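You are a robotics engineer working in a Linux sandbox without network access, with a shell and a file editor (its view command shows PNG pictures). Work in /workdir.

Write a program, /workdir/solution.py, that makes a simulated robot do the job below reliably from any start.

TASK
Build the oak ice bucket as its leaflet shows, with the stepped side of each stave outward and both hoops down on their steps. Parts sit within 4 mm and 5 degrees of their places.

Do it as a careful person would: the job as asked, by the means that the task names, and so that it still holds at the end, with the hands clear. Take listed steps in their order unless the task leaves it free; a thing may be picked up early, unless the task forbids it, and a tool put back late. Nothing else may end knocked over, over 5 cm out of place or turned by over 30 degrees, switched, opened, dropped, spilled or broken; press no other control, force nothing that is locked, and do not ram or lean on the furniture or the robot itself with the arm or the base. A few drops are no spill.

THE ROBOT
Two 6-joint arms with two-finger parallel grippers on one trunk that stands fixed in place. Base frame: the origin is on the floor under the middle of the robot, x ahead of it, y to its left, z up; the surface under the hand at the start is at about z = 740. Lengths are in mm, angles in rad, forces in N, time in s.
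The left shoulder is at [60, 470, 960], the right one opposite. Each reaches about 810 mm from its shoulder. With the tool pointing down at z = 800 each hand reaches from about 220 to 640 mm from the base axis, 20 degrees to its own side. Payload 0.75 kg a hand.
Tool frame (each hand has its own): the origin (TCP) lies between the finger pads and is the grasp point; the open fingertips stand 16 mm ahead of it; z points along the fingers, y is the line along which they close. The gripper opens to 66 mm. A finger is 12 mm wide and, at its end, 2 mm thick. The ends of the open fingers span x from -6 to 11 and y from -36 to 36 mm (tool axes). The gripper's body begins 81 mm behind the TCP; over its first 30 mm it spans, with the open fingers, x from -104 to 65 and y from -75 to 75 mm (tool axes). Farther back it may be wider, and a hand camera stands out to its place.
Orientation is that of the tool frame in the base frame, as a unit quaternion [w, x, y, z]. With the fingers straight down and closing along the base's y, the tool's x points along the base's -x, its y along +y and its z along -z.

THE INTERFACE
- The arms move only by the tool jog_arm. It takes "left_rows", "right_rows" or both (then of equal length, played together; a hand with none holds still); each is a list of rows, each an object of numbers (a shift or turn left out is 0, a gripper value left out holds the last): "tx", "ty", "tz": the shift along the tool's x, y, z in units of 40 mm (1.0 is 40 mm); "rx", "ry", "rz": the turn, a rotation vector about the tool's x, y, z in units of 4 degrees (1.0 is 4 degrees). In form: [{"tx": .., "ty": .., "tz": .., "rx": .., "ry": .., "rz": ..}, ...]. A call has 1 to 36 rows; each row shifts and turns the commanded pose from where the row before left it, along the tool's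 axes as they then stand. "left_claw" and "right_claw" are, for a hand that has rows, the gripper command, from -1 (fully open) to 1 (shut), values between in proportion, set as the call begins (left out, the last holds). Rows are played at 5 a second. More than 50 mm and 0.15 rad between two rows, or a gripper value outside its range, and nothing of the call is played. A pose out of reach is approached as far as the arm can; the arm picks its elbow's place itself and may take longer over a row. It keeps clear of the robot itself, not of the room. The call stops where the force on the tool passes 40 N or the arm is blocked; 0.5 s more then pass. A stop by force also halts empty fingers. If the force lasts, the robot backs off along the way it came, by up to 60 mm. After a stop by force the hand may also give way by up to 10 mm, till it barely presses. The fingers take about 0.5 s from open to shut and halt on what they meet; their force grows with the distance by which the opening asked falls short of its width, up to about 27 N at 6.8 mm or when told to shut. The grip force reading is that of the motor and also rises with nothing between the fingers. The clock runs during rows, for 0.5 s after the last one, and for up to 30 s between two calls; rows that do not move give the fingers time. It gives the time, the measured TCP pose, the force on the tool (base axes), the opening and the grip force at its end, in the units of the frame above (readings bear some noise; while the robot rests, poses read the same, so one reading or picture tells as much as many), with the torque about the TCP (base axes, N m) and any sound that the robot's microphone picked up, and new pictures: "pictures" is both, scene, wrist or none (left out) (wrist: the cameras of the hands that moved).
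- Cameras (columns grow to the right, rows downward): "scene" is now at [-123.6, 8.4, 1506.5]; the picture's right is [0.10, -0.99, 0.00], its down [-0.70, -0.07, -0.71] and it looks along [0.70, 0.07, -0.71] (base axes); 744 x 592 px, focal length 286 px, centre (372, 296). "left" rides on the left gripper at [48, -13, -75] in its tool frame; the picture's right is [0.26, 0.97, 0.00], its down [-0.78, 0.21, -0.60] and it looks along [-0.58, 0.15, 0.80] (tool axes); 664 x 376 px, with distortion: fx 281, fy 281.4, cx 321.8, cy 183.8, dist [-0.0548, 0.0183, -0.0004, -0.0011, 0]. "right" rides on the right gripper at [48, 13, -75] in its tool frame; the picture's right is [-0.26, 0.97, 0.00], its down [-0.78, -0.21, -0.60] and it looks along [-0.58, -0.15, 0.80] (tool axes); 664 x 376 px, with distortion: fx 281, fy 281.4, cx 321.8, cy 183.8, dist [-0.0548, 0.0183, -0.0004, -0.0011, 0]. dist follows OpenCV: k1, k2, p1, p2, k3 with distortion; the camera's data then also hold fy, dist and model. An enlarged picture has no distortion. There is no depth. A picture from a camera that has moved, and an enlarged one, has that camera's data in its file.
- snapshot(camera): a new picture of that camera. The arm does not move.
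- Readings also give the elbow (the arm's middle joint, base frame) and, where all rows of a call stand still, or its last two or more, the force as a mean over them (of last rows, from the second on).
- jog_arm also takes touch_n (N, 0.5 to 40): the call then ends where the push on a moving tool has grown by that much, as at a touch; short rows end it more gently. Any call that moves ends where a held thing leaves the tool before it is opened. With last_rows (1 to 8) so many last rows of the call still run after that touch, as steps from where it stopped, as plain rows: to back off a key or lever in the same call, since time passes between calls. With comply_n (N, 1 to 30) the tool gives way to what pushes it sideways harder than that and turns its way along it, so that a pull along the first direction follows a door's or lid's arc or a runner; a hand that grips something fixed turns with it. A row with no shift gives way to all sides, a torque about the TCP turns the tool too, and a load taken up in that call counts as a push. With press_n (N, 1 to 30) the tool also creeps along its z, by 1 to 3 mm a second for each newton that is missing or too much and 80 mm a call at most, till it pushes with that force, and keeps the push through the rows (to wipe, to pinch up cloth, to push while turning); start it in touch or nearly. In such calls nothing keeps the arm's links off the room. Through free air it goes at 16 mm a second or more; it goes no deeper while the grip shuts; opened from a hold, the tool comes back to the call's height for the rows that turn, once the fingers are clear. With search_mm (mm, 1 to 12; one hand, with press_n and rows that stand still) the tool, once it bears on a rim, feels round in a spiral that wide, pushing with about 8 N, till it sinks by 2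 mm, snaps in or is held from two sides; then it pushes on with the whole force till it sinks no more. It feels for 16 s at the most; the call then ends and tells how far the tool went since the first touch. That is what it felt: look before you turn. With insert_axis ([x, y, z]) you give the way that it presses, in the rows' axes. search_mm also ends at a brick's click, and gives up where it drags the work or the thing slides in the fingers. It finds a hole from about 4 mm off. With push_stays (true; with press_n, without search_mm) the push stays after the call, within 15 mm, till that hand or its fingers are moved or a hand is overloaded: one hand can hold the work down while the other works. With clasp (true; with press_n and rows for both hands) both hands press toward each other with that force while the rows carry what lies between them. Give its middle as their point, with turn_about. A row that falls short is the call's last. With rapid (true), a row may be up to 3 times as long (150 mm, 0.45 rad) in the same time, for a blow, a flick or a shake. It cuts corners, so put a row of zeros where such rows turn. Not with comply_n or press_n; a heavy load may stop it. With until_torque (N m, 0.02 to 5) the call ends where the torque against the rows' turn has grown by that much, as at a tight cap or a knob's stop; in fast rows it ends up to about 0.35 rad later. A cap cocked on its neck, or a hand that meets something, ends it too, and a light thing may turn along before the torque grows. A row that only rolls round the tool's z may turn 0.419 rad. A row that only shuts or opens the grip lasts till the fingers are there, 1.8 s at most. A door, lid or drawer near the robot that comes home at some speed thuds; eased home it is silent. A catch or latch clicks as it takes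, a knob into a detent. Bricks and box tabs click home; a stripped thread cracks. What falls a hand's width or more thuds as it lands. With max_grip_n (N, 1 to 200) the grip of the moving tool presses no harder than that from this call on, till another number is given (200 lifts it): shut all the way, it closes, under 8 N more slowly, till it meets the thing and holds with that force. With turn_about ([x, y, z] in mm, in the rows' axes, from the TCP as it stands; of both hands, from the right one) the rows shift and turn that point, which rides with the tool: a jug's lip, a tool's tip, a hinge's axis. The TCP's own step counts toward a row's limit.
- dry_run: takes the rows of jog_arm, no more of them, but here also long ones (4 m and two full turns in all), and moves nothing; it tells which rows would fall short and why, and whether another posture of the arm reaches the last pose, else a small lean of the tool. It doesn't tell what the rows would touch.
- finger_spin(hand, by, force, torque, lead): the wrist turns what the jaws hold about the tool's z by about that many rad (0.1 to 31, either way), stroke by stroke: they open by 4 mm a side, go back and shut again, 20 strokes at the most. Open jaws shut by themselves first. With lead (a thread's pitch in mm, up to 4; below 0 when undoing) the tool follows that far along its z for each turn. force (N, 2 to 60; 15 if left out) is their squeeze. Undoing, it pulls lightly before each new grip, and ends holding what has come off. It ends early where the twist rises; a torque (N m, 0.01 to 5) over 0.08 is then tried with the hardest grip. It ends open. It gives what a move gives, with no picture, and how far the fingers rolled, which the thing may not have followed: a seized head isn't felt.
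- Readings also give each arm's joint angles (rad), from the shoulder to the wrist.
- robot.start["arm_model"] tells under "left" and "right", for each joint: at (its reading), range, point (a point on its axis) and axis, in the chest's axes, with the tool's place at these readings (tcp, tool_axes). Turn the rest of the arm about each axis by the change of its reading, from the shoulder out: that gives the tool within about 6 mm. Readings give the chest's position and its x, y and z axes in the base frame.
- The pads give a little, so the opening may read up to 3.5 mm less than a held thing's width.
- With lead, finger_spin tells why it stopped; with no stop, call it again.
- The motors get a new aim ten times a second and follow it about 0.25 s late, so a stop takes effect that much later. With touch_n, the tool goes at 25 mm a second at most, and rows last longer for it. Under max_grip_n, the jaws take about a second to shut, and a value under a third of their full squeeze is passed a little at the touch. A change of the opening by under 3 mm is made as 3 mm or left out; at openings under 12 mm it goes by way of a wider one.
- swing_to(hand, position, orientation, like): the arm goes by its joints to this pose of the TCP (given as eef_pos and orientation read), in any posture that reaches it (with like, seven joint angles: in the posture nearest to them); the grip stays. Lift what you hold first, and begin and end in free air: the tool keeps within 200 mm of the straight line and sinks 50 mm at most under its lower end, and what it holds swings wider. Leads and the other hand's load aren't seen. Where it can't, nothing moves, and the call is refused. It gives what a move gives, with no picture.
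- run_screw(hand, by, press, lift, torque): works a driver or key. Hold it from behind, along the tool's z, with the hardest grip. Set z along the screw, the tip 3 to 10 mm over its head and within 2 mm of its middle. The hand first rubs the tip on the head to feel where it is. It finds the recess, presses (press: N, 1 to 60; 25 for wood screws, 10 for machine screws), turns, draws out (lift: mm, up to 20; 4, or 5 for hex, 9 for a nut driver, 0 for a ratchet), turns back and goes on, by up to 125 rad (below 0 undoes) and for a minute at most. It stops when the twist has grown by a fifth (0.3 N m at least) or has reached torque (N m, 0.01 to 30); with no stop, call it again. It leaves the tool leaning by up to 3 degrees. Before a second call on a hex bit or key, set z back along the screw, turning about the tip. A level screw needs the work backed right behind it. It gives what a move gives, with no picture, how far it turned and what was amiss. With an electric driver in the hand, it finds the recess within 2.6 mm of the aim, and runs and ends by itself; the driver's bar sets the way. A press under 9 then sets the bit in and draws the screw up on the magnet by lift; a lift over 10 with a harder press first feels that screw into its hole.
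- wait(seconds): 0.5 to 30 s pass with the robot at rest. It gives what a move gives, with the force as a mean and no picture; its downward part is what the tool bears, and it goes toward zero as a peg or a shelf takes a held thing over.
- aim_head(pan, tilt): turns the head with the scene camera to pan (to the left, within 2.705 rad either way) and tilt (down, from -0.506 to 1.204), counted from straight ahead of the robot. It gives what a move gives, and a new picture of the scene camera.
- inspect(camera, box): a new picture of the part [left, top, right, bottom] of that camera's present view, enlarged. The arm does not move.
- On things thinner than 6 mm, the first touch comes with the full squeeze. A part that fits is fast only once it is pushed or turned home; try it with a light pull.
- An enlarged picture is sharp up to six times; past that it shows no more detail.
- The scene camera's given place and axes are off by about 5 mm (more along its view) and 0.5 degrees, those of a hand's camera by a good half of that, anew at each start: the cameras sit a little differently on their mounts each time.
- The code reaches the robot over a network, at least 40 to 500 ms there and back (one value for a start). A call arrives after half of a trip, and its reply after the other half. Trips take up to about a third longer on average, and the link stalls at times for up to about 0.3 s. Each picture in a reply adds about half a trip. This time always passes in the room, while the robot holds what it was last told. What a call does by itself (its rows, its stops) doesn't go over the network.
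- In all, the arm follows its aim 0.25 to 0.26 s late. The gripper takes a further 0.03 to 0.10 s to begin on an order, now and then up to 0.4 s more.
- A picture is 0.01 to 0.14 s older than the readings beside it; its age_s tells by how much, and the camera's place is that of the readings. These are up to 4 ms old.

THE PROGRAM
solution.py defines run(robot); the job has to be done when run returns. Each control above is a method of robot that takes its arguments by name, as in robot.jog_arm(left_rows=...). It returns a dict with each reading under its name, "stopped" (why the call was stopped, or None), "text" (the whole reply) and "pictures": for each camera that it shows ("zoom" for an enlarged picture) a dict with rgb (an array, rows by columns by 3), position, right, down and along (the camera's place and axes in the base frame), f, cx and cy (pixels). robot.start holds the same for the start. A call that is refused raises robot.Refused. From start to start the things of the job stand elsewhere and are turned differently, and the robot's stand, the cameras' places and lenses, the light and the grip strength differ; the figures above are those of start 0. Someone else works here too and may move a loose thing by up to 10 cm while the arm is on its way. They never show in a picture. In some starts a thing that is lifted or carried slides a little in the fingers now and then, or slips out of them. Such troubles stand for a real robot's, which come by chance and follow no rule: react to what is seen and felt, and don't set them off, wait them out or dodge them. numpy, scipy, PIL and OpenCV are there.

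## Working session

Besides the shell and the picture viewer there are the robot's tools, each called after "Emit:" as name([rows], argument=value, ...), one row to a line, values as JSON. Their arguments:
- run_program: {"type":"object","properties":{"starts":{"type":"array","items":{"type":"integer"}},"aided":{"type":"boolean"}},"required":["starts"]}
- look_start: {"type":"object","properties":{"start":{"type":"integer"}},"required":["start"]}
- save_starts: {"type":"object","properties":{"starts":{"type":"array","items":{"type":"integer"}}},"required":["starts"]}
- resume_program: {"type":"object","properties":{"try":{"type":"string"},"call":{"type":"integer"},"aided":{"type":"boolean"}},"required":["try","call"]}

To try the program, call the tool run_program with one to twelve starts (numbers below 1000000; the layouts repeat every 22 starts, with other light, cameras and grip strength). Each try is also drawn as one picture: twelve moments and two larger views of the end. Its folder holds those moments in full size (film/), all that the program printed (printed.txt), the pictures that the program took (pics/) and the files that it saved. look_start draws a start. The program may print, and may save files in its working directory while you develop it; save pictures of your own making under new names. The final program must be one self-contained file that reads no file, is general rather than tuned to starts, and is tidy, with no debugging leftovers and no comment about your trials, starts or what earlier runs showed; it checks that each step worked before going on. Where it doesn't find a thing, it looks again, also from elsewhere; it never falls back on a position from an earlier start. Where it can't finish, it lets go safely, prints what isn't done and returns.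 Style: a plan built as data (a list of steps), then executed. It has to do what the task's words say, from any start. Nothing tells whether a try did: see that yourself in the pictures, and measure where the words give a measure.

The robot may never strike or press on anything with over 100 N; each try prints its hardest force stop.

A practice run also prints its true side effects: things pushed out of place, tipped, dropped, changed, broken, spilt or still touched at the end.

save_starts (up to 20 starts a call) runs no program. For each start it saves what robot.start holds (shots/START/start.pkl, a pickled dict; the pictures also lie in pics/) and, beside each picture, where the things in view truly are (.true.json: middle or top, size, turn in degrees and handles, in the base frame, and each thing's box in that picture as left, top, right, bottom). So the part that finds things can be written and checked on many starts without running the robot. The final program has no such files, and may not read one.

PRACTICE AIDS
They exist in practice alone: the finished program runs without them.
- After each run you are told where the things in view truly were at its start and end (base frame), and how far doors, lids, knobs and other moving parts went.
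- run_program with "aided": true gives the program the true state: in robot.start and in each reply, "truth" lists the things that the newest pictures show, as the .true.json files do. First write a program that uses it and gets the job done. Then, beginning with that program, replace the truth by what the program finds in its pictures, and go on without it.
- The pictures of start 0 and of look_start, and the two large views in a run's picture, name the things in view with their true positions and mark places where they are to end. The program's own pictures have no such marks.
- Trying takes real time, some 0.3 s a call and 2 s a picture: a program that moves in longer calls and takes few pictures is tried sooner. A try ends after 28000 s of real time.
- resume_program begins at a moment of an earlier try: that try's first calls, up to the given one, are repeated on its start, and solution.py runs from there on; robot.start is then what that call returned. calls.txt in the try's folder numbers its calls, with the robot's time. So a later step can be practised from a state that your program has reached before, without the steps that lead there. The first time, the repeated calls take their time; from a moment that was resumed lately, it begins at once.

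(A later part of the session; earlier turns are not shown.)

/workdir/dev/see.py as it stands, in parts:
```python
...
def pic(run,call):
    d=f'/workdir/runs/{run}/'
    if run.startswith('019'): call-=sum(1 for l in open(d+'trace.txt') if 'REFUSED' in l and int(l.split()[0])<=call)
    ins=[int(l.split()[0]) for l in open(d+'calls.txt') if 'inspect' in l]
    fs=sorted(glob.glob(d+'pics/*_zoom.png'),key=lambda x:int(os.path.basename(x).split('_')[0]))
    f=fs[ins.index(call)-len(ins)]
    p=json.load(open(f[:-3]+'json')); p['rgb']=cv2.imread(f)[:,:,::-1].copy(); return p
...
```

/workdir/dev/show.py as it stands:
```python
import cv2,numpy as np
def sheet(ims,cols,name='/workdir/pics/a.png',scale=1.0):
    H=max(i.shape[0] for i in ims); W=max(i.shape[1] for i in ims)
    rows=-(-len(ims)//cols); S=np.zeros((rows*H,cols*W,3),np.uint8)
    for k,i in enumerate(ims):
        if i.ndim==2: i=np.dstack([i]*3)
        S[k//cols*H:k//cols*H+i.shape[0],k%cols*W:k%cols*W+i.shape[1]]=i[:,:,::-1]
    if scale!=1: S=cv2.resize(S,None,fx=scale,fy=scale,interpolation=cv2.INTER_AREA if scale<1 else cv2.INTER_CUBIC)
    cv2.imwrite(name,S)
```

Emit:
run_program(starts=[34,35,36,37,38,39,40,41,44,45,46,47], aided=true)

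```text
start 34: the program ran to its end; ended at 1639 s after 1046 calls; force stops 0; side effects: none; picture: runs/024_start34/film.png
truly, at the start (base frame, mm): bucket bottom middle [383.0, 40.0, 753.0], turned 118.0 degrees; oak stave middle [374.0, 220.0, 771.0], turned 70.0 degrees; oak stave middle [383.0, 296.0, 812.0], turned -90.0 degrees; oak stave middle [496.0, 379.0, 753.0], turned -175.0 degrees; oak stave middle [356.0, 454.0, 746.0], turned -151.0 degrees; oak stave middle [277.0, 351.0, 746.0], turned -95.0 degrees; oak stave middle [457.0, 296.0, 812.0], turned -90.0 degrees; oak stave middle [491.0, 290.0, 809.0], turned -163.0 degrees; oak stave middle [440.0, 261.0, 809.0], turned -78.0 degrees; oak stave middle [467.0, 359.0, 771.0], turned -87.0 degrees; oak stave middle [531.0, 225.0, 771.0], turned -95.0 degrees; oak stave middle [581.0, 149.0, 747.0], turned 120.0 degrees; oak stave middle [533.0, 188.0, 812.0], turned -89.0 degrees; black hoop middle [537.0, -190.0, 757.0], turned -90.0 degrees; brass hoop middle [355.0, -346.0, 757.0], turned -78.0 degrees; steel liner middle [509.0, -351.0, 802.0], turned 4.0 degrees
truly, at the end (base frame, mm): bucket bottom middle [373.0, 50.0, 753.0], turned 118.0 degrees; oak stave middle [318.0, 84.0, 814.0], turned -121.0 degrees; oak stave middle [407.0, 105.0, 814.0], turned 147.0 degrees; oak stave middle [316.0, 19.0, 814.0], turned -61.0 degrees; oak stave middle [339.0, -5.0, 814.0], turned -31.0 degrees; oak stave middle [308.0, 52.0, 814.0], turned -92.0 degrees; oak stave middle [313.0, 178.0, 746.0], turned -165.0 degrees; oak stave middle [428.0, 17.0, 814.0], turned 59.0 degrees; oak stave middle [375.0, 115.0, 814.0], turned 178.0 degrees; oak stave middle [371.0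, -15.0, 814.0], turned -1.0 degrees; oak stave middle [404.0, -6.0, 814.0], turned 29.0 degrees; oak stave middle [437.0, 48.0, 814.0], turned 88.0 degrees; oak stave middle [430.0, 81.0, 814.0], turned 118.0 degrees; black hoop middle [372.0, 50.0, 793.0], turned 8.0 degrees; brass hoop middle [373.0, 50.0, 853.0], turned 37.0 degrees; steel liner middle [509.0, -351.0, 802.0], turned 3.0 degrees
FAILED counting the staves under the hoops
filled 11 mounted 2 t 1639 calls 1046 cpu 279 rss 356

start 35: the program ran to its end; ended at 2162 s after 1276 calls; force stops 0; side effects: none; picture: runs/024_start35/film.png
truly, at the start (base frame, mm): bucket bottom middle [416.0, 30.0, 753.0], turned 58.0 degrees; oak stave middle [368.0, 445.0, 756.0], turned -75.0 degrees; oak stave middle [375.0, 240.0, 771.0], turned -50.0 degrees; oak stave middle [546.0, 154.0, 753.0], turned 117.0 degrees; oak stave middle [269.0, 259.0, 746.0], turned -95.0 degrees; oak stave middle [473.0, 270.0, 769.0], turned 136.0 degrees; oak stave middle [376.0, 340.0, 768.0], turned -104.0 degrees; oak stave middle [498.0, 293.0, 754.0], turned 4.0 degrees; oak stave middle [468.0, 208.0, 768.0], turned 104.0 degrees; oak stave middle [558.0, 428.0, 747.0], turned -100.0 degrees; oak stave middle [535.0, 309.0, 812.0], turned -90.0 degrees; oak stave middle [403.0, 457.0, 746.0], turned -149.0 degrees; oak stave middle [623.0, 117.0, 746.0], turned 53.0 degrees; black hoop middle [553.0, -178.0, 757.0], turned -89.0 degrees; brass hoop middle [358.0, -323.0, 757.0], turned -79.0 degrees; steel liner middle [539.0, -335.0, 802.0], turned -166.0 degrees
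truly, at the end (base frame, mm): bucket bottom middle [416.0, 30.0, 753.0], turned 58.0 degrees; oak stave middle [451.0, 84.0, 814.0], turned 148.0 degrees; oak stave middle [382.0, -25.0, 814.0], turned -33.0 degrees; oak stave middle [480.0, 28.0, 814.0], turned 88.0 degrees; oak stave middle [386.0, 87.0, 814.0], turned -154.0 degrees; oak stave middle [413.0, -35.0, 814.0], turned -2.0 degrees; oak stave middle [359.0, -1.0, 814.0], turned -62.0 degrees; oak stave middle [352.0, 32.0, 814.0], turned -92.0 degrees; oak stave middle [446.0, -27.0, 814.0], turned 27.0 degrees; oak stave middle [362.0, 65.0, 814.0], turned -122.0 degrees; oak stave middle [473.0, 60.0, 814.0], turned 118.0 degrees; oak stave middle [419.0, 94.0, 814.0], turned 176.0 degrees; oak stave middle [470.0, -5.0, 814.0], turned 57.0 degrees; black hoop middle [415.0, 30.0, 793.0], turned -98.0 degrees; brass hoop middle [416.0, 29.0, 853.0], turned -99.0 degrees; bucket lid middle [416.0, 30.0, 888.0], turned -164.0 degrees
filled 12 mounted 4 t 2162 calls 1276 cpu 294 rss 354

start 36: the program ran to its end; ended at 2749 s after 1510 calls; force stops 0; side effects: none; picture: runs/024_start36/film.png
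truly, at the start (base frame, mm): bucket bottom middle [436.0, -28.0, 753.0], turned 49.0 degrees; oak stave middle [338.0, 371.0, 746.0], turned -180.0 degrees; oak stave middle [464.0, 273.0, 774.0], turned 11.0 degrees; oak stave middle [626.0, 105.0, 750.0], turned 151.0 degrees; oak stave middle [380.0, 217.0, 746.0], turned -179.0 degrees; oak stave middle [509.0, 407.0, 747.0], turned -65.0 degrees; oak stave middle [512.0, 98.0, 752.0], turned -90.0 degrees; oak stave middle [517.0, 313.0, 771.0], turned -90.0 degrees; oak stave middle [623.0, 272.0, 761.0], turned 124.0 degrees; oak stave middle [650.0, 413.0, 747.0], turned -58.0 degrees; oak stave middle [596.0, 369.0, 757.0], turned -85.0 degrees; oak stave middle [390.0, 409.0, 746.0], turned -158.0 degrees; oak stave middle [546.0, 216.0, 755.0], turned 0.0 degrees; black hoop middle [587.0, -240.0, 757.0], turned -90.0 degrees; brass hoop middle [433.0, -400.0, 757.0], turned -90.0 degrees; steel liner middle [579.0, -388.0, 802.0], turned -96.0 degrees
truly, at the end (base frame, mm): bucket bottom middle [436.0, -28.0, 753.0], turned 49.0 degrees; oak stave middle [485.0, -70.0, 814.0], turned 50.0 degrees; oak stave middle [373.0, -16.0, 814.0], turned -101.0 degrees; oak stave middle [387.0, 14.0, 814.0], turned -131.0 degrees; oak stave middle [478.0, 21.0, 814.0], turned 139.0 degrees; oak stave middle [424.0, -91.0, 814.0], turned -11.0 degrees; oak stave middle [499.0, -40.0, 814.0], turned 80.0 degrees; oak stave middle [497.0, -7.0, 814.0], turned 109.0 degrees; oak stave middle [448.0, 36.0, 814.0], turned 169.0 degrees; oak stave middle [375.0, -49.0, 814.0], turned -71.0 degrees; oak stave middle [394.0, -77.0, 814.0], turned -41.0 degrees; oak stave middle [457.0, -89.0, 814.0], turned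 19.0 degrees; oak stave middle [415.0, 33.0, 814.0], turned -162.0 degrees; black hoop middle [436.0, -28.0, 793.0], turned -89.0 degrees; brass hoop middle [436.0, -28.0, 853.0], turned -65.0 degrees; bucket lid middle [436.0, -28.0, 887.0], turned 101.0 degrees
filled 12 mounted 4 t 2749 calls 1510 cpu 452 rss 357

start 37: the program ran to its end; ended at 2344 s after 1311 calls; force stops 0; side effects: none; picture: runs/024_start37/film.png
truly, at the start (base frame, mm): bucket bottom middle [381.0, 74.0, 753.0], turned 158.0 degrees; oak stave middle [464.0, 345.0, 768.0], turned 87.0 degrees; oak stave middle [382.0, 389.0, 768.0], turned 96.0 degrees; oak stave middle [286.0, 306.0, 747.0], turned 89.0 degrees; oak stave middle [623.0, 286.0, 751.0], turned -91.0 degrees; oak stave middle [582.0, 495.0, 746.0], turned 138.0 degrees; oak stave middle [501.0, 369.0, 754.0], turned 178.0 degrees; oak stave middle [337.0, 430.0, 749.0], turned -41.0 degrees; oak stave middle [428.0, 213.0, 753.0], turned 9.0 degrees; oak stave middle [485.0, 458.0, 754.0], turned -67.0 degrees; oak stave middle [534.0, 348.0, 812.0], turned -90.0 degrees; oak stave middle [431.0, 517.0, 746.0], turned -179.0 degrees; oak stave middle [556.0, 240.0, 771.0], turned -68.0 degrees; black hoop middle [530.0, -139.0, 757.0], turned -89.0 degrees; brass hoop middle [387.0, -309.0, 757.0], turned -90.0 degrees; steel liner middle [542.0, -304.0, 802.0], turned -89.0 degrees
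truly, at the end (base frame, mm): bucket bottom middle [381.0, 74.0, 753.0], turned 158.0 degrees; oak stave middle [432.0, 113.0, 814.0], turned 128.0 degrees; oak stave middle [390.0, 10.0, 814.0], turned 7.0 degrees; oak stave middle [342.0, 125.0, 814.0], turned -143.0 degrees; oak stave middle [321.0, 99.0, 814.0], turned -112.0 degrees; oak stave middle [373.0, 138.0, 814.0], turned -173.0 degrees; oak stave middle [330.0, 35.0, 814.0], turned -52.0 degrees; oak stave middle [317.0, 65.0, 814.0], turned -82.0 degrees; oak stave middle [441.0, 50.0, 814.0], turned 68.0 degrees; oak stave middle [406.0, 133.0, 814.0], turned 157.0 degrees; oak stave middle [445.0, 83.0, 814.0], turned 98.0 degrees; oak stave middle [356.0, 14.0, 814.0], turned -22.0 degrees; oak stave middle [420.0, 23.0, 814.0], turned 37.0 degrees; black hoop middle [381.0, 74.0, 793.0], turned 19.0 degrees; brass hoop middle [380.0, 74.0, 853.0], turned 57.0 degrees; steel liner middle [612.0, -214.0, 802.0], turned -116.0 degrees
FAILED steel liner
filled 12 mounted 2 t 2344 calls 1311 cpu 440 rss 468

start 38: the program ran to its end; ended at 2170 s after 1191 calls; force stops 0; side effects: none; picture: runs/024_start38/film.png
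truly, at the start (base frame, mm): bucket bottom middle [590.0, -92.0, 753.0], turned -124.0 degrees; oak stave middle [376.0, 258.0, 747.0], turned -15.0 degrees; oak stave middle [473.0, 283.0, 752.0], turned -4.0 degrees; oak stave middle [618.0, 203.0, 766.0], turned -120.0 degrees; oak stave middle [464.0, 318.0, 760.0], turned -91.0 degrees; oak stave middle [336.0, 120.0, 747.0], turned 136.0 degrees; oak stave middle [514.0, 83.0, 771.0], turned -87.0 degrees; oak stave middle [632.0, 36.0, 747.0], turned -78.0 degrees; oak stave middle [535.0, 139.0, 771.0], turned -85.0 degrees; oak stave middle [583.0, 260.0, 812.0], turned -91.0 degrees; oak stave middle [411.0, 234.0, 770.0], turned 89.0 degrees; oak stave middle [548.0, 216.0, 755.0], turned 6.0 degrees; oak stave middle [611.0, 358.0, 746.0], turned 164.0 degrees; black hoop middle [587.0, -290.0, 757.0], turned -90.0 degrees; brass hoop middle [366.0, -455.0, 757.0], turned -81.0 degrees; steel liner middle [555.0, -462.0, 802.0], turned 15.0 degrees
truly, at the end (base frame, mm): bucket bottom middle [375.0, -51.0, 753.0], turned -126.0 degrees; oak stave middle [382.0, 14.0, 814.0], turned 174.0 degrees; oak stave middle [368.0, -115.0, 814.0], turned -6.0 degrees; oak stave middle [315.0, -77.0, 814.0], turned -66.0 degrees; oak stave middle [401.0, -110.0, 814.0], turned 24.0 degrees; oak stave middle [434.0, -24.0, 814.0], turned 113.0 degrees; oak stave middle [323.0, -12.0, 814.0], turned -126.0 degrees; oak stave middle [337.0, -103.0, 814.0], turned -36.0 degrees; oak stave middle [413.0, 2.0, 814.0], turned 143.0 degrees; oak stave middle [427.0, -88.0, 814.0], turned 54.0 degrees; oak stave middle [311.0, -43.0, 814.0], turned -96.0 degrees; oak stave middle [349.0, 9.0, 814.0], turned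 -156.0 degrees; black hoop middle [375.0, -50.0, 793.0], turned -64.0 degrees; brass hoop middle [374.0, -51.0, 853.0], turned 28.0 degrees; bucket lid middle [373.0, -49.0, 888.0], turned 54.0 degrees; hoop board middle [510.0, -370.0, 744.0], turned -90.0 degrees
filled 12 mounted 4 t 2169 calls 1191 cpu 314 rss 356

start 39: the program ran to its end; ended at 2157 s after 1279 calls; force stops 0; side effects: none; picture: runs/024_start39/film.png
truly, at the start (base frame, mm): bucket bottom middle [463.0, 27.0, 753.0], turned 168.0 degrees; oak stave middle [550.0, 449.0, 747.0], turned -40.0 degrees; oak stave middle [455.0, 359.0, 771.0], turned -38.0 degrees; oak stave middle [395.0, 243.0, 812.0], turned -85.0 degrees; oak stave middle [405.0, 150.0, 767.0], turned 2.0 degrees; oak stave middle [365.0, 424.0, 747.0], turned 54.0 degrees; oak stave middle [465.0, 298.0, 812.0], turned -87.0 degrees; oak stave middle [469.0, 230.0, 776.0], turned 118.0 degrees; oak stave middle [347.0, 273.0, 750.0], turned 176.0 degrees; oak stave middle [527.0, 252.0, 809.0], turned -82.0 degrees; oak stave middle [453.0, 161.0, 761.0], turned -160.0 degrees; oak stave middle [547.0, 253.0, 812.0], turned -86.0 degrees; oak stave middle [287.0, 240.0, 747.0], turned 165.0 degrees; black hoop middle [537.0, -190.0, 757.0], turned -90.0 degrees; brass hoop middle [338.0, -355.0, 757.0], turned -13.0 degrees; steel liner middle [545.0, -355.0, 802.0], turned -90.0 degrees
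truly, at the end (base frame, mm): bucket bottom middle [415.0, 6.0, 753.0], turned 170.0 degrees; oak stave middle [373.0, -43.0, 814.0], turned -40.0 degrees; oak stave middle [463.0, -36.0, 814.0], turned 50.0 degrees; oak stave middle [456.0, 55.0, 814.0], turned 140.0 degrees; oak stave middle [478.0, -6.0, 814.0], turned 80.0 degrees; oak stave middle [366.0, 48.0, 814.0], turned -132.0 degrees; oak stave middle [475.0, 28.0, 814.0], turned 110.0 degrees; oak stave middle [393.0, 67.0, 814.0], turned -162.0 degrees; oak stave middle [403.0, -57.0, 814.0], turned -9.0 degrees; oak stave middle [354.0, -16.0, 814.0], turned -72.0 degrees; oak stave middle [426.0, 69.0, 814.0], turned 169.0 degrees; oak stave middle [351.0, 18.0, 814.0], turned -101.0 degrees; oak stave middle [436.0, -55.0, 814.0], turned 19.0 degrees; black hoop middle [414.0, 5.0, 793.0], turned -60.0 degrees; brass hoop middle [414.0, 6.0, 853.0], turned -154.0 degrees; steel liner middle [626.0, -244.0, 801.0], turned -114.0 degrees
FAILED steel liner
filled 12 mounted 2 t 2157 calls 1279 cpu 410 rss 467

start 40: the program ran to its end; ended at 2452 s after 1215 calls; force stops 0; side effects: none; picture: runs/024_start40/film.png
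truly, at the start (base frame, mm): bucket bottom middle [524.0, -18.0, 753.0], turned 110.0 degrees; oak stave middle [432.0, 358.0, 746.0], turned -173.0 degrees; oak stave middle [489.0, 435.0, 746.0], turned -153.0 degrees; oak stave middle [376.0, 223.0, 747.0], turned 85.0 degrees; oak stave middle [363.0, 173.0, 746.0], turned -97.0 degrees; oak stave middle [566.0, 286.0, 771.0], turned 26.0 degrees; oak stave middle [523.0, 269.0, 754.0], turned 179.0 degrees; oak stave middle [618.0, 300.0, 809.0], turned -70.0 degrees; oak stave middle [614.0, 375.0, 746.0], turned 142.0 degrees; oak stave middle [641.0, 285.0, 812.0], turned -93.0 degrees; oak stave middle [672.0, 174.0, 765.0], turned -94.0 degrees; oak stave middle [445.0, 173.0, 755.0], turned -11.0 degrees; oak stave middle [575.0, 147.0, 771.0], turned -102.0 degrees; black hoop middle [614.0, -223.0, 757.0], turned -91.0 degrees; brass hoop middle [458.0, -382.0, 757.0], turned -91.0 degrees; steel liner middle [620.0, -388.0, 802.0], turned -91.0 degrees
truly, at the end (base frame, mm): bucket bottom middle [446.0, -30.0, 753.0], turned 105.0 degrees; oak stave middle [429.0, -92.0, 814.0], turned -15.0 degrees; oak stave middle [462.0, -92.0, 814.0], turned 15.0 degrees; oak stave middle [463.0, 32.0, 814.0], turned 164.0 degrees; oak stave middle [384.0, -46.0, 814.0], turned -75.0 degrees; oak stave middle [491.0, -75.0, 814.0], turned 45.0 degrees; oak stave middle [401.0, 16.0, 814.0], turned -134.0 degrees; oak stave middle [508.0, -14.0, 814.0], turned 105.0 degrees; oak stave middle [400.0, -75.0, 814.0], turned -45.0 degrees; oak stave middle [492.0, 16.0, 814.0], turned 135.0 degrees; oak stave middle [430.0, 33.0, 814.0], turned -167.0 degrees; oak stave middle [384.0, -13.0, 814.0], turned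 -105.0 degrees; oak stave middle [508.0, -47.0, 814.0], turned 76.0 degrees; black hoop middle [446.0, -30.0, 793.0], turned -111.0 degrees; brass hoop middle [446.0, -30.0, 853.0], turned -5.0 degrees; bucket lid middle [445.0, -30.0, 888.0], turned 104.0 degrees
filled 12 mounted 4 t 2452 calls 1215 cpu 296 rss 354

start 41: the program ran to its end; ended at 2129 s after 1159 calls; force stops 0; side effects: none; picture: runs/024_start41/film.png
truly, at the start (base frame, mm): bucket bottom middle [417.0, 113.0, 753.0], turned -99.0 degrees; oak stave middle [373.0, 565.0, 747.0], turned 15.0 degrees; oak stave middle [397.0, 397.0, 812.0], turned -91.0 degrees; oak stave middle [397.0, 345.0, 812.0], turned -91.0 degrees; oak stave middle [363.0, 196.0, 747.0], turned 140.0 degrees; oak stave middle [289.0, 402.0, 746.0], turned -78.0 degrees; oak stave middle [472.0, 396.0, 812.0], turned -91.0 degrees; oak stave middle [472.0, 344.0, 812.0], turned -91.0 degrees; oak stave middle [450.0, 206.0, 762.0], turned -38.0 degrees; oak stave middle [437.0, 449.0, 754.0], turned -178.0 degrees; oak stave middle [544.0, 509.0, 750.0], turned 131.0 degrees; oak stave middle [638.0, 264.0, 774.0], turned -49.0 degrees; oak stave middle [435.0, 286.0, 752.0], turned 177.0 degrees; black hoop middle [501.0, -80.0, 757.0], turned -87.0 degrees; brass hoop middle [356.0, -248.0, 757.0], turned -87.0 degrees; steel liner middle [518.0, -244.0, 802.0], turned -87.0 degrees
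truly, at the end (base frame, mm): bucket bottom middle [418.0, 113.0, 753.0], turned -99.0 degrees; oak stave middle [377.0, 63.0, 814.0], turned -40.0 degrees; oak stave middle [478.0, 135.0, 814.0], turned 110.0 degrees; oak stave middle [481.0, 103.0, 814.0], turned 80.0 degrees; oak stave middle [440.0, 53.0, 814.0], turned 21.0 degrees; oak stave middle [407.0, 49.0, 814.0], turned -9.0 degrees; oak stave middle [428.0, 177.0, 814.0], turned 171.0 degrees; oak stave middle [459.0, 163.0, 814.0], turned 141.0 degrees; oak stave middle [467.0, 72.0, 814.0], turned 50.0 degrees; oak stave middle [357.0, 90.0, 814.0], turned -70.0 degrees; oak stave middle [368.0, 154.0, 814.0], turned -129.0 degrees; oak stave middle [395.0, 173.0, 814.0], turned -160.0 degrees; oak stave middle [354.0, 123.0, 814.0], turned -99.0 degrees; black hoop middle [417.0, 113.0, 793.0], turned -40.0 degrees; brass hoop middle [417.0, 113.0, 853.0], turned 0.0 degrees; bucket lid middle [418.0, 114.0, 888.0], turned -94.0 degrees
filled 12 mounted 4 t 2128 calls 1159 cpu 294 rss 470

start 44: the program ran to its end; ended at 2038 s after 1239 calls; force stops 0; side effects: none; picture: runs/024_start44/film.png
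truly, at the start (base frame, mm): bucket bottom middle [526.0, 29.0, 753.0], turned -96.0 degrees; oak stave middle [479.0, 325.0, 771.0], turned 98.0 degrees; oak stave middle [553.0, 405.0, 760.0], turned -53.0 degrees; oak stave middle [482.0, 243.0, 812.0], turned -90.0 degrees; oak stave middle [482.0, 192.0, 812.0], turned -90.0 degrees; oak stave middle [611.0, 456.0, 746.0], turned 112.0 degrees; oak stave middle [609.0, 392.0, 762.0], turned -36.0 degrees; oak stave middle [356.0, 330.0, 747.0], turned 152.0 degrees; oak stave middle [379.0, 274.0, 751.0], turned -160.0 degrees; oak stave middle [633.0, 348.0, 812.0], turned -90.0 degrees; oak stave middle [454.0, 288.0, 762.0], turned -86.0 degrees; oak stave middle [632.0, 244.0, 812.0], turned -90.0 degrees; oak stave middle [650.0, 97.0, 747.0], turned -149.0 degrees; black hoop middle [608.0, -189.0, 757.0], turned -91.0 degrees; brass hoop middle [452.0, -347.0, 757.0], turned -91.0 degrees; steel liner middle [614.0, -354.0, 802.0], turned -91.0 degrees
truly, at the end (base frame, mm): bucket bottom middle [431.0, 38.0, 753.0], turned -92.0 degrees; oak stave middle [366.0, 41.0, 814.0], turned -92.0 degrees; oak stave middle [462.0, -19.0, 814.0], turned 28.0 degrees; oak stave middle [488.0, 69.0, 814.0], turned 118.0 degrees; oak stave middle [496.0, 37.0, 814.0], turned 89.0 degrees; oak stave middle [434.0, 103.0, 814.0], turned 178.0 degrees; oak stave middle [397.0, -17.0, 814.0], turned -31.0 degrees; oak stave middle [376.0, 73.0, 814.0], turned -122.0 degrees; oak stave middle [401.0, 95.0, 814.0], turned -152.0 degrees; oak stave middle [429.0, -26.0, 814.0], turned -2.0 degrees; oak stave middle [374.0, 8.0, 814.0], turned -62.0 degrees; oak stave middle [466.0, 93.0, 814.0], turned 148.0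 degrees; oak stave middle [486.0, 4.0, 814.0], turned 59.0 degrees; black hoop middle [431.0, 38.0, 793.0], turned -70.0 degrees; brass hoop middle [431.0, 38.0, 853.0], turned 3.0 degrees; steel liner middle [432.0, 37.0, 820.0], turned -55.0 degrees
filled 12 mounted 4 t 2038 calls 1239 cpu 318 rss 469

start 45: the program ran to its end; ended at 2328 s after 1296 calls; force stops 0; side effects: none; picture: runs/024_start45/film.png
truly, at the start (base frame, mm): bucket bottom middle [555.0, 77.0, 753.0], turned -80.0 degrees; oak stave middle [452.0, 347.0, 768.0], turned -143.0 degrees; oak stave middle [544.0, 420.0, 753.0], turned -178.0 degrees; oak stave middle [391.0, 274.0, 760.0], turned 96.0 degrees; oak stave middle [505.0, 421.0, 768.0], turned 120.0 degrees; oak stave middle [376.0, 417.0, 752.0], turned 147.0 degrees; oak stave middle [304.0, 482.0, 747.0], turned 93.0 degrees; oak stave middle [489.0, 287.0, 770.0], turned 176.0 degrees; oak stave middle [577.0, 242.0, 768.0], turned -102.0 degrees; oak stave middle [695.0, 407.0, 756.0], turned -97.0 degrees; oak stave middle [582.0, 347.0, 812.0], turned -89.0 degrees; oak stave middle [595.0, 307.0, 769.0], turned 78.0 degrees; oak stave middle [528.0, 321.0, 770.0], turned 25.0 degrees; black hoop middle [599.0, -120.0, 757.0], turned -173.0 degrees; brass hoop middle [365.0, -289.0, 757.0], turned 81.0 degrees; steel liner middle [596.0, -304.0, 802.0], turned -90.0 degrees
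truly, at the end (base frame, mm): bucket bottom middle [372.0, 74.0, 753.0], turned -79.0 degrees; oak stave middle [352.0, 13.0, 814.0], turned -19.0 degrees; oak stave middle [309.0, 61.0, 814.0], turned -78.0 degrees; oak stave middle [435.0, 87.0, 814.0], turned 101.0 degrees; oak stave middle [324.0, 32.0, 814.0], turned -49.0 degrees; oak stave middle [393.0, 136.0, 814.0], turned 161.0 degrees; oak stave middle [330.0, 123.0, 814.0], turned -138.0 degrees; oak stave middle [384.0, 11.0, 814.0], turned 11.0 degrees; oak stave middle [415.0, 26.0, 814.0], turned 42.0 degrees; oak stave middle [360.0, 138.0, 814.0], turned -167.0 degrees; oak stave middle [434.0, 54.0, 814.0], turned 71.0 degrees; oak stave middle [421.0, 117.0, 814.0], turned 131.0 degrees; oak stave middle [311.0, 95.0, 814.0], turned -108.0 degrees; black hoop middle [372.0, 74.0, 793.0], turned 0.0 degrees; brass hoop middle [372.0, 75.0, 853.0], turned -121.0 degrees; bucket lid middle [373.0, 75.0, 888.0], turned 154.0 degrees
filled 12 mounted 4 t 2328 calls 1296 cpu 307 rss 469

start 46: the program ran to its end; ended at 2589 s after 1370 calls; force stops 0; side effects: none; picture: runs/024_start46/film.png
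truly, at the start (base frame, mm): bucket bottom middle [439.0, 112.0, 753.0], turned 51.0 degrees; oak stave middle [555.0, 503.0, 756.0], turned -81.0 degrees; oak stave middle [307.0, 225.0, 756.0], turned 139.0 degrees; oak stave middle [635.0, 252.0, 767.0], turned 87.0 degrees; oak stave middle [460.0, 431.0, 775.0], turned -110.0 degrees; oak stave middle [451.0, 376.0, 771.0], turned -62.0 degrees; oak stave middle [332.0, 341.0, 748.0], turned 178.0 degrees; oak stave middle [469.0, 304.0, 773.0], turned 95.0 degrees; oak stave middle [555.0, 303.0, 771.0], turned -101.0 degrees; oak stave middle [345.0, 400.0, 765.0], turned 88.0 degrees; oak stave middle [532.0, 396.0, 812.0], turned -90.0 degrees; oak stave middle [532.0, 345.0, 812.0], turned -89.0 degrees; oak stave middle [333.0, 484.0, 746.0], turned 165.0 degrees; black hoop middle [537.0, -90.0, 757.0], turned -90.0 degrees; brass hoop middle [327.0, -257.0, 757.0], turned -172.0 degrees; steel liner middle [545.0, -255.0, 802.0], turned -90.0 degrees
truly, at the end (base frame, mm): bucket bottom middle [395.0, 127.0, 753.0], turned 47.0 degrees; oak stave middle [437.0, 174.0, 814.0], turned 138.0 degrees; oak stave middle [380.0, 64.0, 814.0], turned -12.0 degrees; oak stave middle [442.0, 83.0, 814.0], turned 48.0 degrees; oak stave middle [408.0, 190.0, 814.0], turned 167.0 degrees; oak stave middle [375.0, 189.0, 814.0], turned -162.0 degrees; oak stave middle [347.0, 171.0, 814.0], turned -132.0 degrees; oak stave middle [413.0, 65.0, 814.0], turned 18.0 degrees; oak stave middle [457.0, 113.0, 814.0], turned 78.0 degrees; oak stave middle [455.0, 146.0, 814.0], turned 107.0 degrees; oak stave middle [333.0, 108.0, 814.0], turned -73.0 degrees; oak stave middle [351.0, 80.0, 814.0], turned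 -43.0 degrees; oak stave middle [332.0, 141.0, 814.0], turned -102.0 degrees; black hoop middle [395.0, 127.0, 793.0], turned -62.0 degrees; brass hoop middle [393.0, 126.0, 853.0], turned -86.0 degrees; steel liner middle [591.0, -102.0, 802.0], turned -14.0 degrees
FAILED steel liner
filled 12 mounted 2 t 2589 calls 1370 cpu 513 rss 468

start 47: the program ran to its end; ended at 2117 s after 1250 calls; force stops 1, the hardest at 45 N; side effects: none; picture: runs/024_start47/film.png
truly, at the start (base frame, mm): bucket bottom middle [520.0, -19.0, 753.0], turned -8.0 degrees; oak stave middle [335.0, 327.0, 750.0], turned 142.0 degrees; oak stave middle [460.0, 373.0, 747.0], turned -59.0 degrees; oak stave middle [464.0, 181.0, 779.0], turned -88.0 degrees; oak stave middle [276.0, 199.0, 746.0], turned -108.0 degrees; oak stave middle [458.0, 298.0, 812.0], turned -91.0 degrees; oak stave middle [526.0, 114.0, 769.0], turned 170.0 degrees; oak stave middle [402.0, 45.0, 746.0], turned 24.0 degrees; oak stave middle [420.0, 311.0, 760.0], turned 7.0 degrees; oak stave middle [501.0, 309.0, 752.0], turned -3.0 degrees; oak stave middle [532.0, 195.0, 779.0], turned -112.0 degrees; oak stave middle [343.0, 218.0, 757.0], turned 30.0 degrees; oak stave middle [448.0, 155.0, 771.0], turned 89.0 degrees; black hoop middle [548.0, -243.0, 757.0], turned -92.0 degrees; brass hoop middle [390.0, -398.0, 757.0], turned -92.0 degrees; steel liner middle [552.0, -408.0, 802.0], turned -92.0 degrees
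truly, at the end (base frame, mm): bucket bottom middle [375.0, -20.0, 753.0], turned -10.0 degrees; oak stave middle [314.0, -42.0, 814.0], turned -70.0 degrees; oak stave middle [333.0, -69.0, 814.0], turned -40.0 degrees; oak stave middle [435.0, 2.0, 814.0], turned 110.0 degrees; oak stave middle [396.0, -81.0, 814.0], turned 20.0 degrees; oak stave middle [417.0, 29.0, 814.0], turned 139.0 degrees; oak stave middle [387.0, 43.0, 814.0], turned 170.0 degrees; oak stave middle [353.0, 40.0, 814.0], turned -160.0 degrees; oak stave middle [311.0, -8.0, 814.0], turned -100.0 degrees; oak stave middle [363.0, -84.0, 814.0], turned -10.0 degrees; oak stave middle [326.0, 22.0, 814.0], turned -130.0 degrees; oak stave middle [424.0, -62.0, 814.0], turned 50.0 degrees; oak stave middle [438.0, -32.0, 814.0], turned 80.0 degrees; black hoop middle [374.0, -20.0, 793.0], turned -171.0 degrees; brass hoop middle [375.0, -20.0, 853.0], turned -31.0 degrees; bucket lid middle [375.0, -20.0, 888.0], turned -11.0 degrees
filled 12 mounted 4 t 2117 calls 1250 cpu 310 rss 352
```

```bash
cd /workdir; for s in 37 39 46 34 38; do echo == $s; grep -n 'FAULT\|PRINT\|STOP\|> press_down' runs/024_start$s/trace.txt | cut -c1-150 | uniq -f3 | tail -8; done; cd dev; python - <<'E'
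import cv2,glob
from show import sheet
ims=[]
for s in (37,39,46,34,38,36):
    f=sorted(glob.glob(f'/workdir/runs/024_start{s}/film/*'))[-1]; im=cv2.imread(f)[:,:,::-1].copy(); print(im.shape); cv2.putText(im,str(s),(5,30),0,1,(255,255,0),2); ims.append(im)
sheet(ims,3,scale=.7)
E
```

```text
== 37
505: 976  1652 FAULT ('over', 'black hoop', (-5, -5, 10)) [378.6  69.8 896.9] yaw 68 tilt 1 ny 0.01
507: 978  1656 PRINT black hoop: slipped (fault) 
567:1108  1891 PRINT steel liner: the steel liner is not where it was seen 
582:1127  1922 FAULT ('way', 'steel liner', 0.2, 0) [ 493.3 -191.6  821.8] yaw 8 tilt 1 ny 0.01
584:1129  1926 PRINT steel liner: slipped (fault) 
599:1170  2022 PRINT steel liner: the cameras do not show what the right hand should hold 
644:1267  2232 PRINT steel liner: the steel liner is not where it was seen 
657:1297  2313 PRINT steel liner: the cameras do not show what the right hand should hold 
== 39
255: 495   818 PRINT stave 7: the fingers did not get hold of a stave 
413: 765  1233 PRINT stave 11: the fingers did not get hold of a stave 
541: 993  1590 FAULT ('over', 'brass hoop', (0, -25, 20)) [420.8  -9.9 909.3] yaw 111 tilt 2 ny -0.03
543: 995  1594 PRINT brass hoop: slipped (fault) 
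585:1085  1749 FAULT ('way', 'steel liner', 0.4, 75) [ 517.4 -258.   901. ] yaw 8 tilt 1 ny 0.00
587:1087  1752 PRINT steel liner: slipped (fault) 
599:1121  1829 PRINT steel liner: the steel liner is not where it was seen 
612:1152  1908 PRINT steel liner: the cameras do not show what the right hand should hold 
== 46
563:1054  1823 FAULT ('way', 'brass hoop', 0.1, 60) [ 336.4 -212.8  879.5] yaw -5 tilt 3 ny 0.02
565:1056  1827 PRINT brass hoop: slipped (fault) 
607:1137  1970 FAULT ('way', 'steel liner', 0, 30) [ 564.  -193.1  845.2] yaw -2 tilt 2 ny 0.03
609:1139  1974 PRINT steel liner: slipped (fault) 
621:1173  2056 PRINT steel liner: the steel liner is not where it was seen 
633:1199  2124 PRINT steel liner: the fingers did not get to the steel liner 
643:1225  2186 PRINT steel liner: the steel liner is not where it was seen 
692:1342  2495 PRINT steel liner: there is no room to grip the steel liner 
== 34
441: 816  1251 FAULT ('over', 'black hoop', (8, 0, 20)) [394.6  37.8 910.4] yaw 59 tilt 1 ny 0.00
443: 818  1254 PRINT black hoop: slipped (fault) 
457: 856  1330 PRINT black hoop: the fingers did not get to the black hoop 
474: 894  1406 PRINT black hoop: the bucket is not where it was 
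485: 903  1424 STOP jog_arm stopped in row 14 (left hand): the held thing left the tool; the commanded pose is now the measured one
486: 903  1424 PRINT black hoop: what the left hand held has slipped out 
539:1028  1618 PRINT counting the staves under the hoops: a stave has come out 
== 38
31: 113   235 PRINT stave 1: the fingers did not get hold of a stave 
404: 750  1379 PRINT stave 11: the fingers did not get hold of a stave 
417: 771  1417 PRINT stave 11: the cameras do not show what the left hand should hold 
507: 936  1718 FAULT ('over', 'black hoop', (25, 0, 25)) [399.6 -49.9 910.8] yaw 115 tilt 1 ny -0.02
509: 938  1722 PRINT black hoop: slipped (fault) 
602:1142  2092 PRINT lid: put down (fault) 
(400, 640, 3)
(400, 640, 3)
(400, 640, 3)
(400, 640, 3)
(400, 640, 3)
(400, 640, 3)
```

View /workdir/pics/a.png

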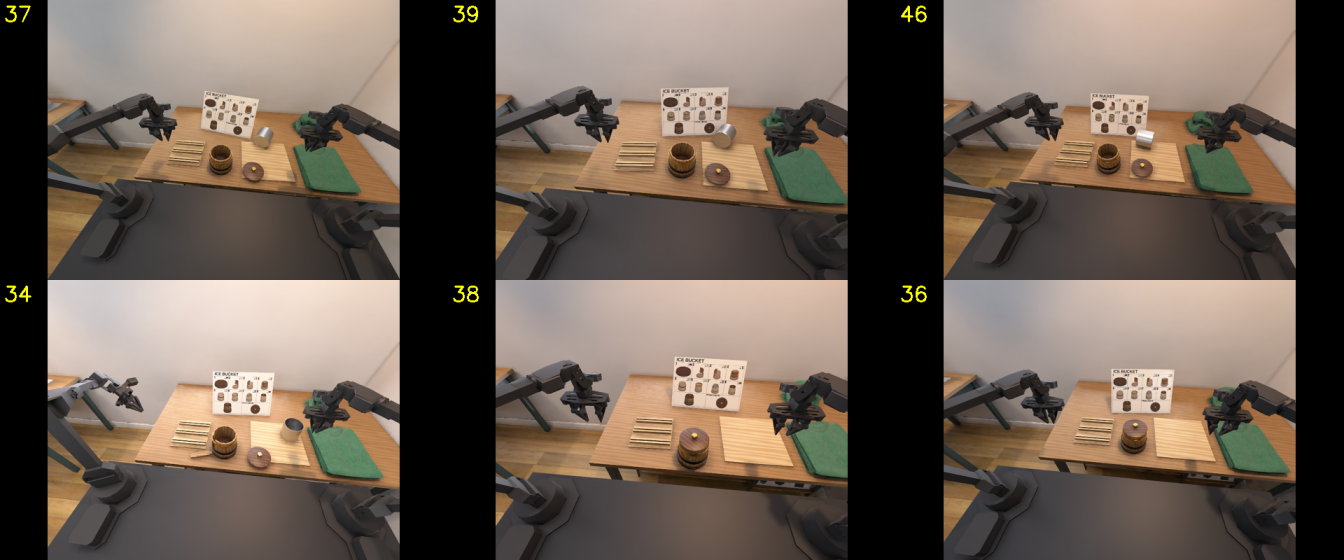

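```bash
cd /workdir; for s in 37 39 46; do echo == $s; awk '/FAULT.*liner/{p=1} p' runs/024_start$s/trace.txt | grep -v 'ckpt\|find_bucket\|bottom \|recover\|mount' | cut -c1-170 | head -28; done
```

```text
== 37
1127  1922 FAULT ('way', 'steel liner', 0.2, 0) [ 493.3 -191.6  821.8] yaw 8 tilt 1 ny 0.01
1129  1926     shut right 0.0
1129  1926 PRINT steel liner: slipped (fault) 
1141  1943     part_on 3 0.09 [0.2 0.1 8.5] n [ 0.1 -0.2]  -0.1] b0.59[ 0.3 -0.3  0.5 -0. ] b0.63[-0.5 -0.   1.   0.5] b0.48[ 0.5 -0.3 -0.  -0.1]
1160  1978 > take_round steel liner
1160  1978 < round_grip Grip(0.5 right w3/29 z[ 7  6 -4]) cpu0.2
1163  2011     take_round 0.59 [ 659.7 -189.9  803.2] yaw -63 tilt 89 ny 0.45
1166  2017     reach right [-0.9 -0.3 -0.   0.2  0.1  0.3]
1166  2017     reach right [-0.9 -0.3 -0.   0.2  0.1  0.3]
1167  2019     shut right 0.0
1170  2022 PRINT steel liner: the cameras do not show what the right hand should hold 
1177  2031 PRINT steel liner: the cameras do not show what the right hand should hold 
1184  2039 PRINT steel liner: the cameras do not show what the right hand should hold 
1189  2046 > put_down right
1212  2087 > take_round steel liner
1212  2087 < round_grip Grip(0.5 right w3/29 z[10  3  0]) cpu0.1
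1215  2121     take_round 0.53 [ 664.3 -219.2  803.7] yaw 85 tilt 90 ny -0.38
1218  2127     reach right [ 1.   1.5 -0.6  0.1  0.   0.2]
1218  2127     reach right [ 1.   1.5 -0.6  0.1  0.   0.2]
1219  2129     shut right 0.0
1222  2132 PRINT steel liner: the cameras do not show what the right hand should hold 
1229  2143 PRINT steel liner: the cameras do not show what the right hand should hold 
1236  2150 PRINT steel liner: the cameras do not show what the right hand should hold 
1241  2158 > put_down right
1264  2203 > take_round steel liner
1264  2203 < round_grip Grip(0.0 left w3/29 z[ 9  0 -5]) cpu0.2
1267  2232     take_round 0.06 [ 315.1 -107.   793. ] yaw -4 tilt 61 ny 0.02
1267  2232 PRINT steel liner: the steel liner is not where it was seen 
== 39
1085  1749 FAULT ('way', 'steel liner', 0.4, 75) [ 517.4 -258.   901. ] yaw 8 tilt 1 ny 0.00
1087  1752     shut right 0.0
1087  1752 PRINT steel liner: slipped (fault) 
1099  1767     part_on 3 0.06 [  0.2   0.6 100.6] n [-0.3 -2.5]  -0.1] b0.58[ 0.5  0.  -0.7 -0.1] b0.62[ 0.2  0.2 -0.1  0. ] b0.50[-0.3  0.1  0.2 -0.2]
1118  1799 > take_round steel liner
1118  1799 < round_grip Grip(0.0 left w3/29 z[ 8  0 -6]) cpu0.3
1121  1829     take_round 0.01 [ 355.1 -105.7  815. ] yaw -11 tilt 52 ny 0.09
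1121  1829 PRINT steel liner: the steel liner is not where it was seen 
1141  1862 > take_round steel liner
1141  1862 < round_grip Grip(0.2 right w3/29 z[10  1 -2]) cpu0.2
1144  1898     take_round 0.54 [ 661.8 -229.7  801.2] yaw -90 tilt 90 ny 0.33
1147  1903     reach right [ 0.6  2.2 -1.2 -0.5  0.  -0.4]
1148  1904     reach right [ 1.6  1.1 -0.4 -0.4  0.1 -0.1]
1149  1906     shut right 0.0
1152  1908 PRINT steel liner: the cameras do not show what the right hand should hold 
1159  1918 PRINT steel liner: the cameras do not show what the right hand should hold 
1166  1924 PRINT steel liner: the cameras do not show what the right hand should hold 
1171  1930 > put_down right
1194  1968 > take_round steel liner
1194  1968 < round_grip Grip(0.2 right w3/29 z[10 -2  0]) cpu0.2
1197  2002     take_round 0.55 [ 664.5 -250.9  800.8] yaw 64 tilt 89 ny -0.42
1200  2007     reach right [ 2.   1.1 -1.3  0.2  0.4  0.1]
1201  2008     reach right [ 1.6  0.4 -0.5  0.2  0.4 -0.1]
1202  2010     shut right 0.0
1205  2012 PRINT steel liner: the cameras do not show what the right hand should hold 
1212  2023 PRINT steel liner: the cameras do not show what the right hand should hold 
1219  2030 PRINT steel liner: the cameras do not show what the right hand should hold 
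1224  2036 > put_down right
== 46
1137  1970 FAULT ('way', 'steel liner', 0, 30) [ 564.  -193.1  845.2] yaw -2 tilt 2 ny 0.03
1139  1974     shut right 0.0
1139  1974 PRINT steel liner: slipped (fault) 
1151  1993     part_on 3 0.10 [-0.4  0.1 10.7] n [ 0.4 -0.2]   0.2] b0.57[-0.1 -0.  -0.4  0. ] b0.64[-0.3  0.   0.8 -0. ] b0.57[-0.   0.3 -0.3 -0.2]
1170  2026 > take_round steel liner
1170  2026 < round_grip Grip(1.2 left w3/29 z[-8  3 -5]) cpu0.1
1173  2056     take_round 0.09 [265.1 627.2 812.2] yaw -93 tilt 90 ny -0.16
1173  2056 PRINT steel liner: the steel liner is not where it was seen 
1193  2090 > take_round steel liner
1193  2090 < round_grip Grip(2.4 left w3/29 z[ 4 -9 -1]) cpu0.1
1196  2119     take_round 0.52 [ 575.6 -145.4  801.4] yaw -10 tilt 89 ny -0.98
1199  2124     reach left [-20.  -20.9  -4.2   1.6  -1.5   0.9]
1199  2124     reach left [-20.  -20.9  -4.2   1.6  -1.5   0.9]
1199  2124 PRINT steel liner: the fingers did not get to the steel liner 
1222  2162 > take_round steel liner
1222  2162 < round_grip Grip(0.0 left w3/29 z[ 0 -4 -9]) cpu0.2
1225  2186     take_round 0.00 [439.7 329.4 768.3] yaw -1 tilt 26 ny -0.44
1225  2186 PRINT steel liner: the steel liner is not where it was seen 
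1247  2219 > take_round steel liner
1247  2219 < round_grip Grip(0.0 left w3/29 z[ 0 -9 -3]) cpu0.2
1251  2259     take_round 0.06 [425.8 133.6 798.4] yaw 3 tilt 70 ny -0.93
1251  2259 PRINT steel liner: the steel liner is not where it was seen 
1252  2265 TEXT left hand out of reach, approached as far as the arm can: row 21 (row 21: the arm can't take that pose from this posture; short by 8.0 mm and 0.105 rad)
1272  2296 > take_round steel liner
1272  2296 < round_grip Grip(0.0 left w3/29 z[ 0 -4 -9]) cpu0.2
1275  2327     take_round 0.14 [319.9 335.  772.8] yaw 0 tilt 24 ny -0.41
1275  2327 PRINT steel liner: the steel liner is not where it was seen 
1295  2361 > take_round steel liner
```

```bash
cd /workdir; sed -n 560,581p runs/024_start37/trace.txt | cut -c1-150;  grep -h 'take_round 0' runs/024_*/trace.txt runs/023_*/trace.txt | awk '{print $4}' | sort -n | tr '\n' ' '; cd dev; S=0.7 C=3 python see.py 024_start37 1108 1163 1215; cp ../pics/a.png ../pics/b.png; python - <<'E'
from see import *
import cv2
ims=[cv2.resize(pic(r,c)['rgb'],None,fx=.7,fy=.7) for r,c in (('024_start37',1146),('024_start39',1104),('024_start46',1156))]
sheet(ims,3,'/workdir/pics/c.png'); b=cv2.imread('../pics/b.png'); c=cv2.imread('../pics/c.png'); sheet([b[:,:,::-1],c[:,:,::-1]],1)
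E
```

```text
1104  1884 ===== steel liner cpu 274
1104  1884 ckpt step
1104  1884 > mount steel liner
1105  1884 ckpt take_round
1105  1884 > take_round steel liner
1105  1884 < round_grip Grip(0.5 right w3/29 z[-2 -3 -9]) cpu0.2
1108  1891     take_round 0.02 [ 538.6 -303.8  747.1] yaw 1 tilt 3 ny -0.03
1108  1891 PRINT steel liner: the steel liner is not where it was seen 
1108  1891 ckpt recover
1108  1891 > recover 0
1113  1898     find_bucket 0.65 [384.4  74.1 766.3] yaw 7 tilt 0 ny 0.00
1113  1898 bottom [384.4  74.1 766.3] yaw 7 tilt 0 ny 0.00
1113  1898 > mount steel liner
1114  1898 ckpt take_round
1114  1898 > take_round steel liner
1114  1898 < round_grip Grip(0.5 right w3/29 z[-1 -4 -9]) cpu0.2
1117  1905     take_round 0.71 [ 519.5 -258.   750.1] yaw 1 tilt 0 ny -0.00
1120  1910     reach right [ 0.8 -1.2 -2.6  0.3 -0.2 -0.1]
1121  1912     reach right [ 0.8 -1.  -2.1  0.3 -0.2  0.3]
1122  1914     shut right 2.6
1125  1916   inhand  0.71/335[-1.1 -5.4  0.  -0.1 -0.4  5.5] 0.74/455[ 1.8 -6.7  0.8 -0.6 -1.6  5.6]
1125  1916   held right w2.6 G [-47.5  25.  109.3] z [-1.4 -3.6 -9.2] y [-9.4  3.5  0.1]
0.00 0.01 0.02 0.06 0.06 0.09 0.09 0.14 0.18 0.52 0.53 0.54 0.55 0.55 0.57 0.58 0.59 0.59 0.59 0.60 0.62 0.62 0.62 0.63 0.63 0.64 0.64 0.65 0.66 0.66 0.66 0.66 0.66 0.67 0.67 0.67 0.67 0.68 0.68 0.68 0.68 0.69 0.69 0.69 0.69 0.69 0.70 0.70 0.70 0.70 0.70 0.70 0.71 0.71 0.71 0.71 0.71 0.71 0.71 0.71 0.71 0.71 0.71 0.72 0.72 0.72 0.72 0.72 0.72 0.72 0.72 0.72 0.73 0.73 0.73 0.73 0.73 0.73 0.73 0.73 0.74 0.74 0.74 0.74 0.74 0.74 0.74 0.74 0.74 0.74 0.75 0.75 0.75 0.75 0.75 0.75 0.75 0.75 0.76 0.76 0.76 0.76 0.78 0.78 0.79 0.79 0.79 0.79 0.79 0.79 0.80 0.80 0.81 0.81 0.82 0.82 0.82 0.83 0.84 0.86 0.86 0.87 0.87 0.87 
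```

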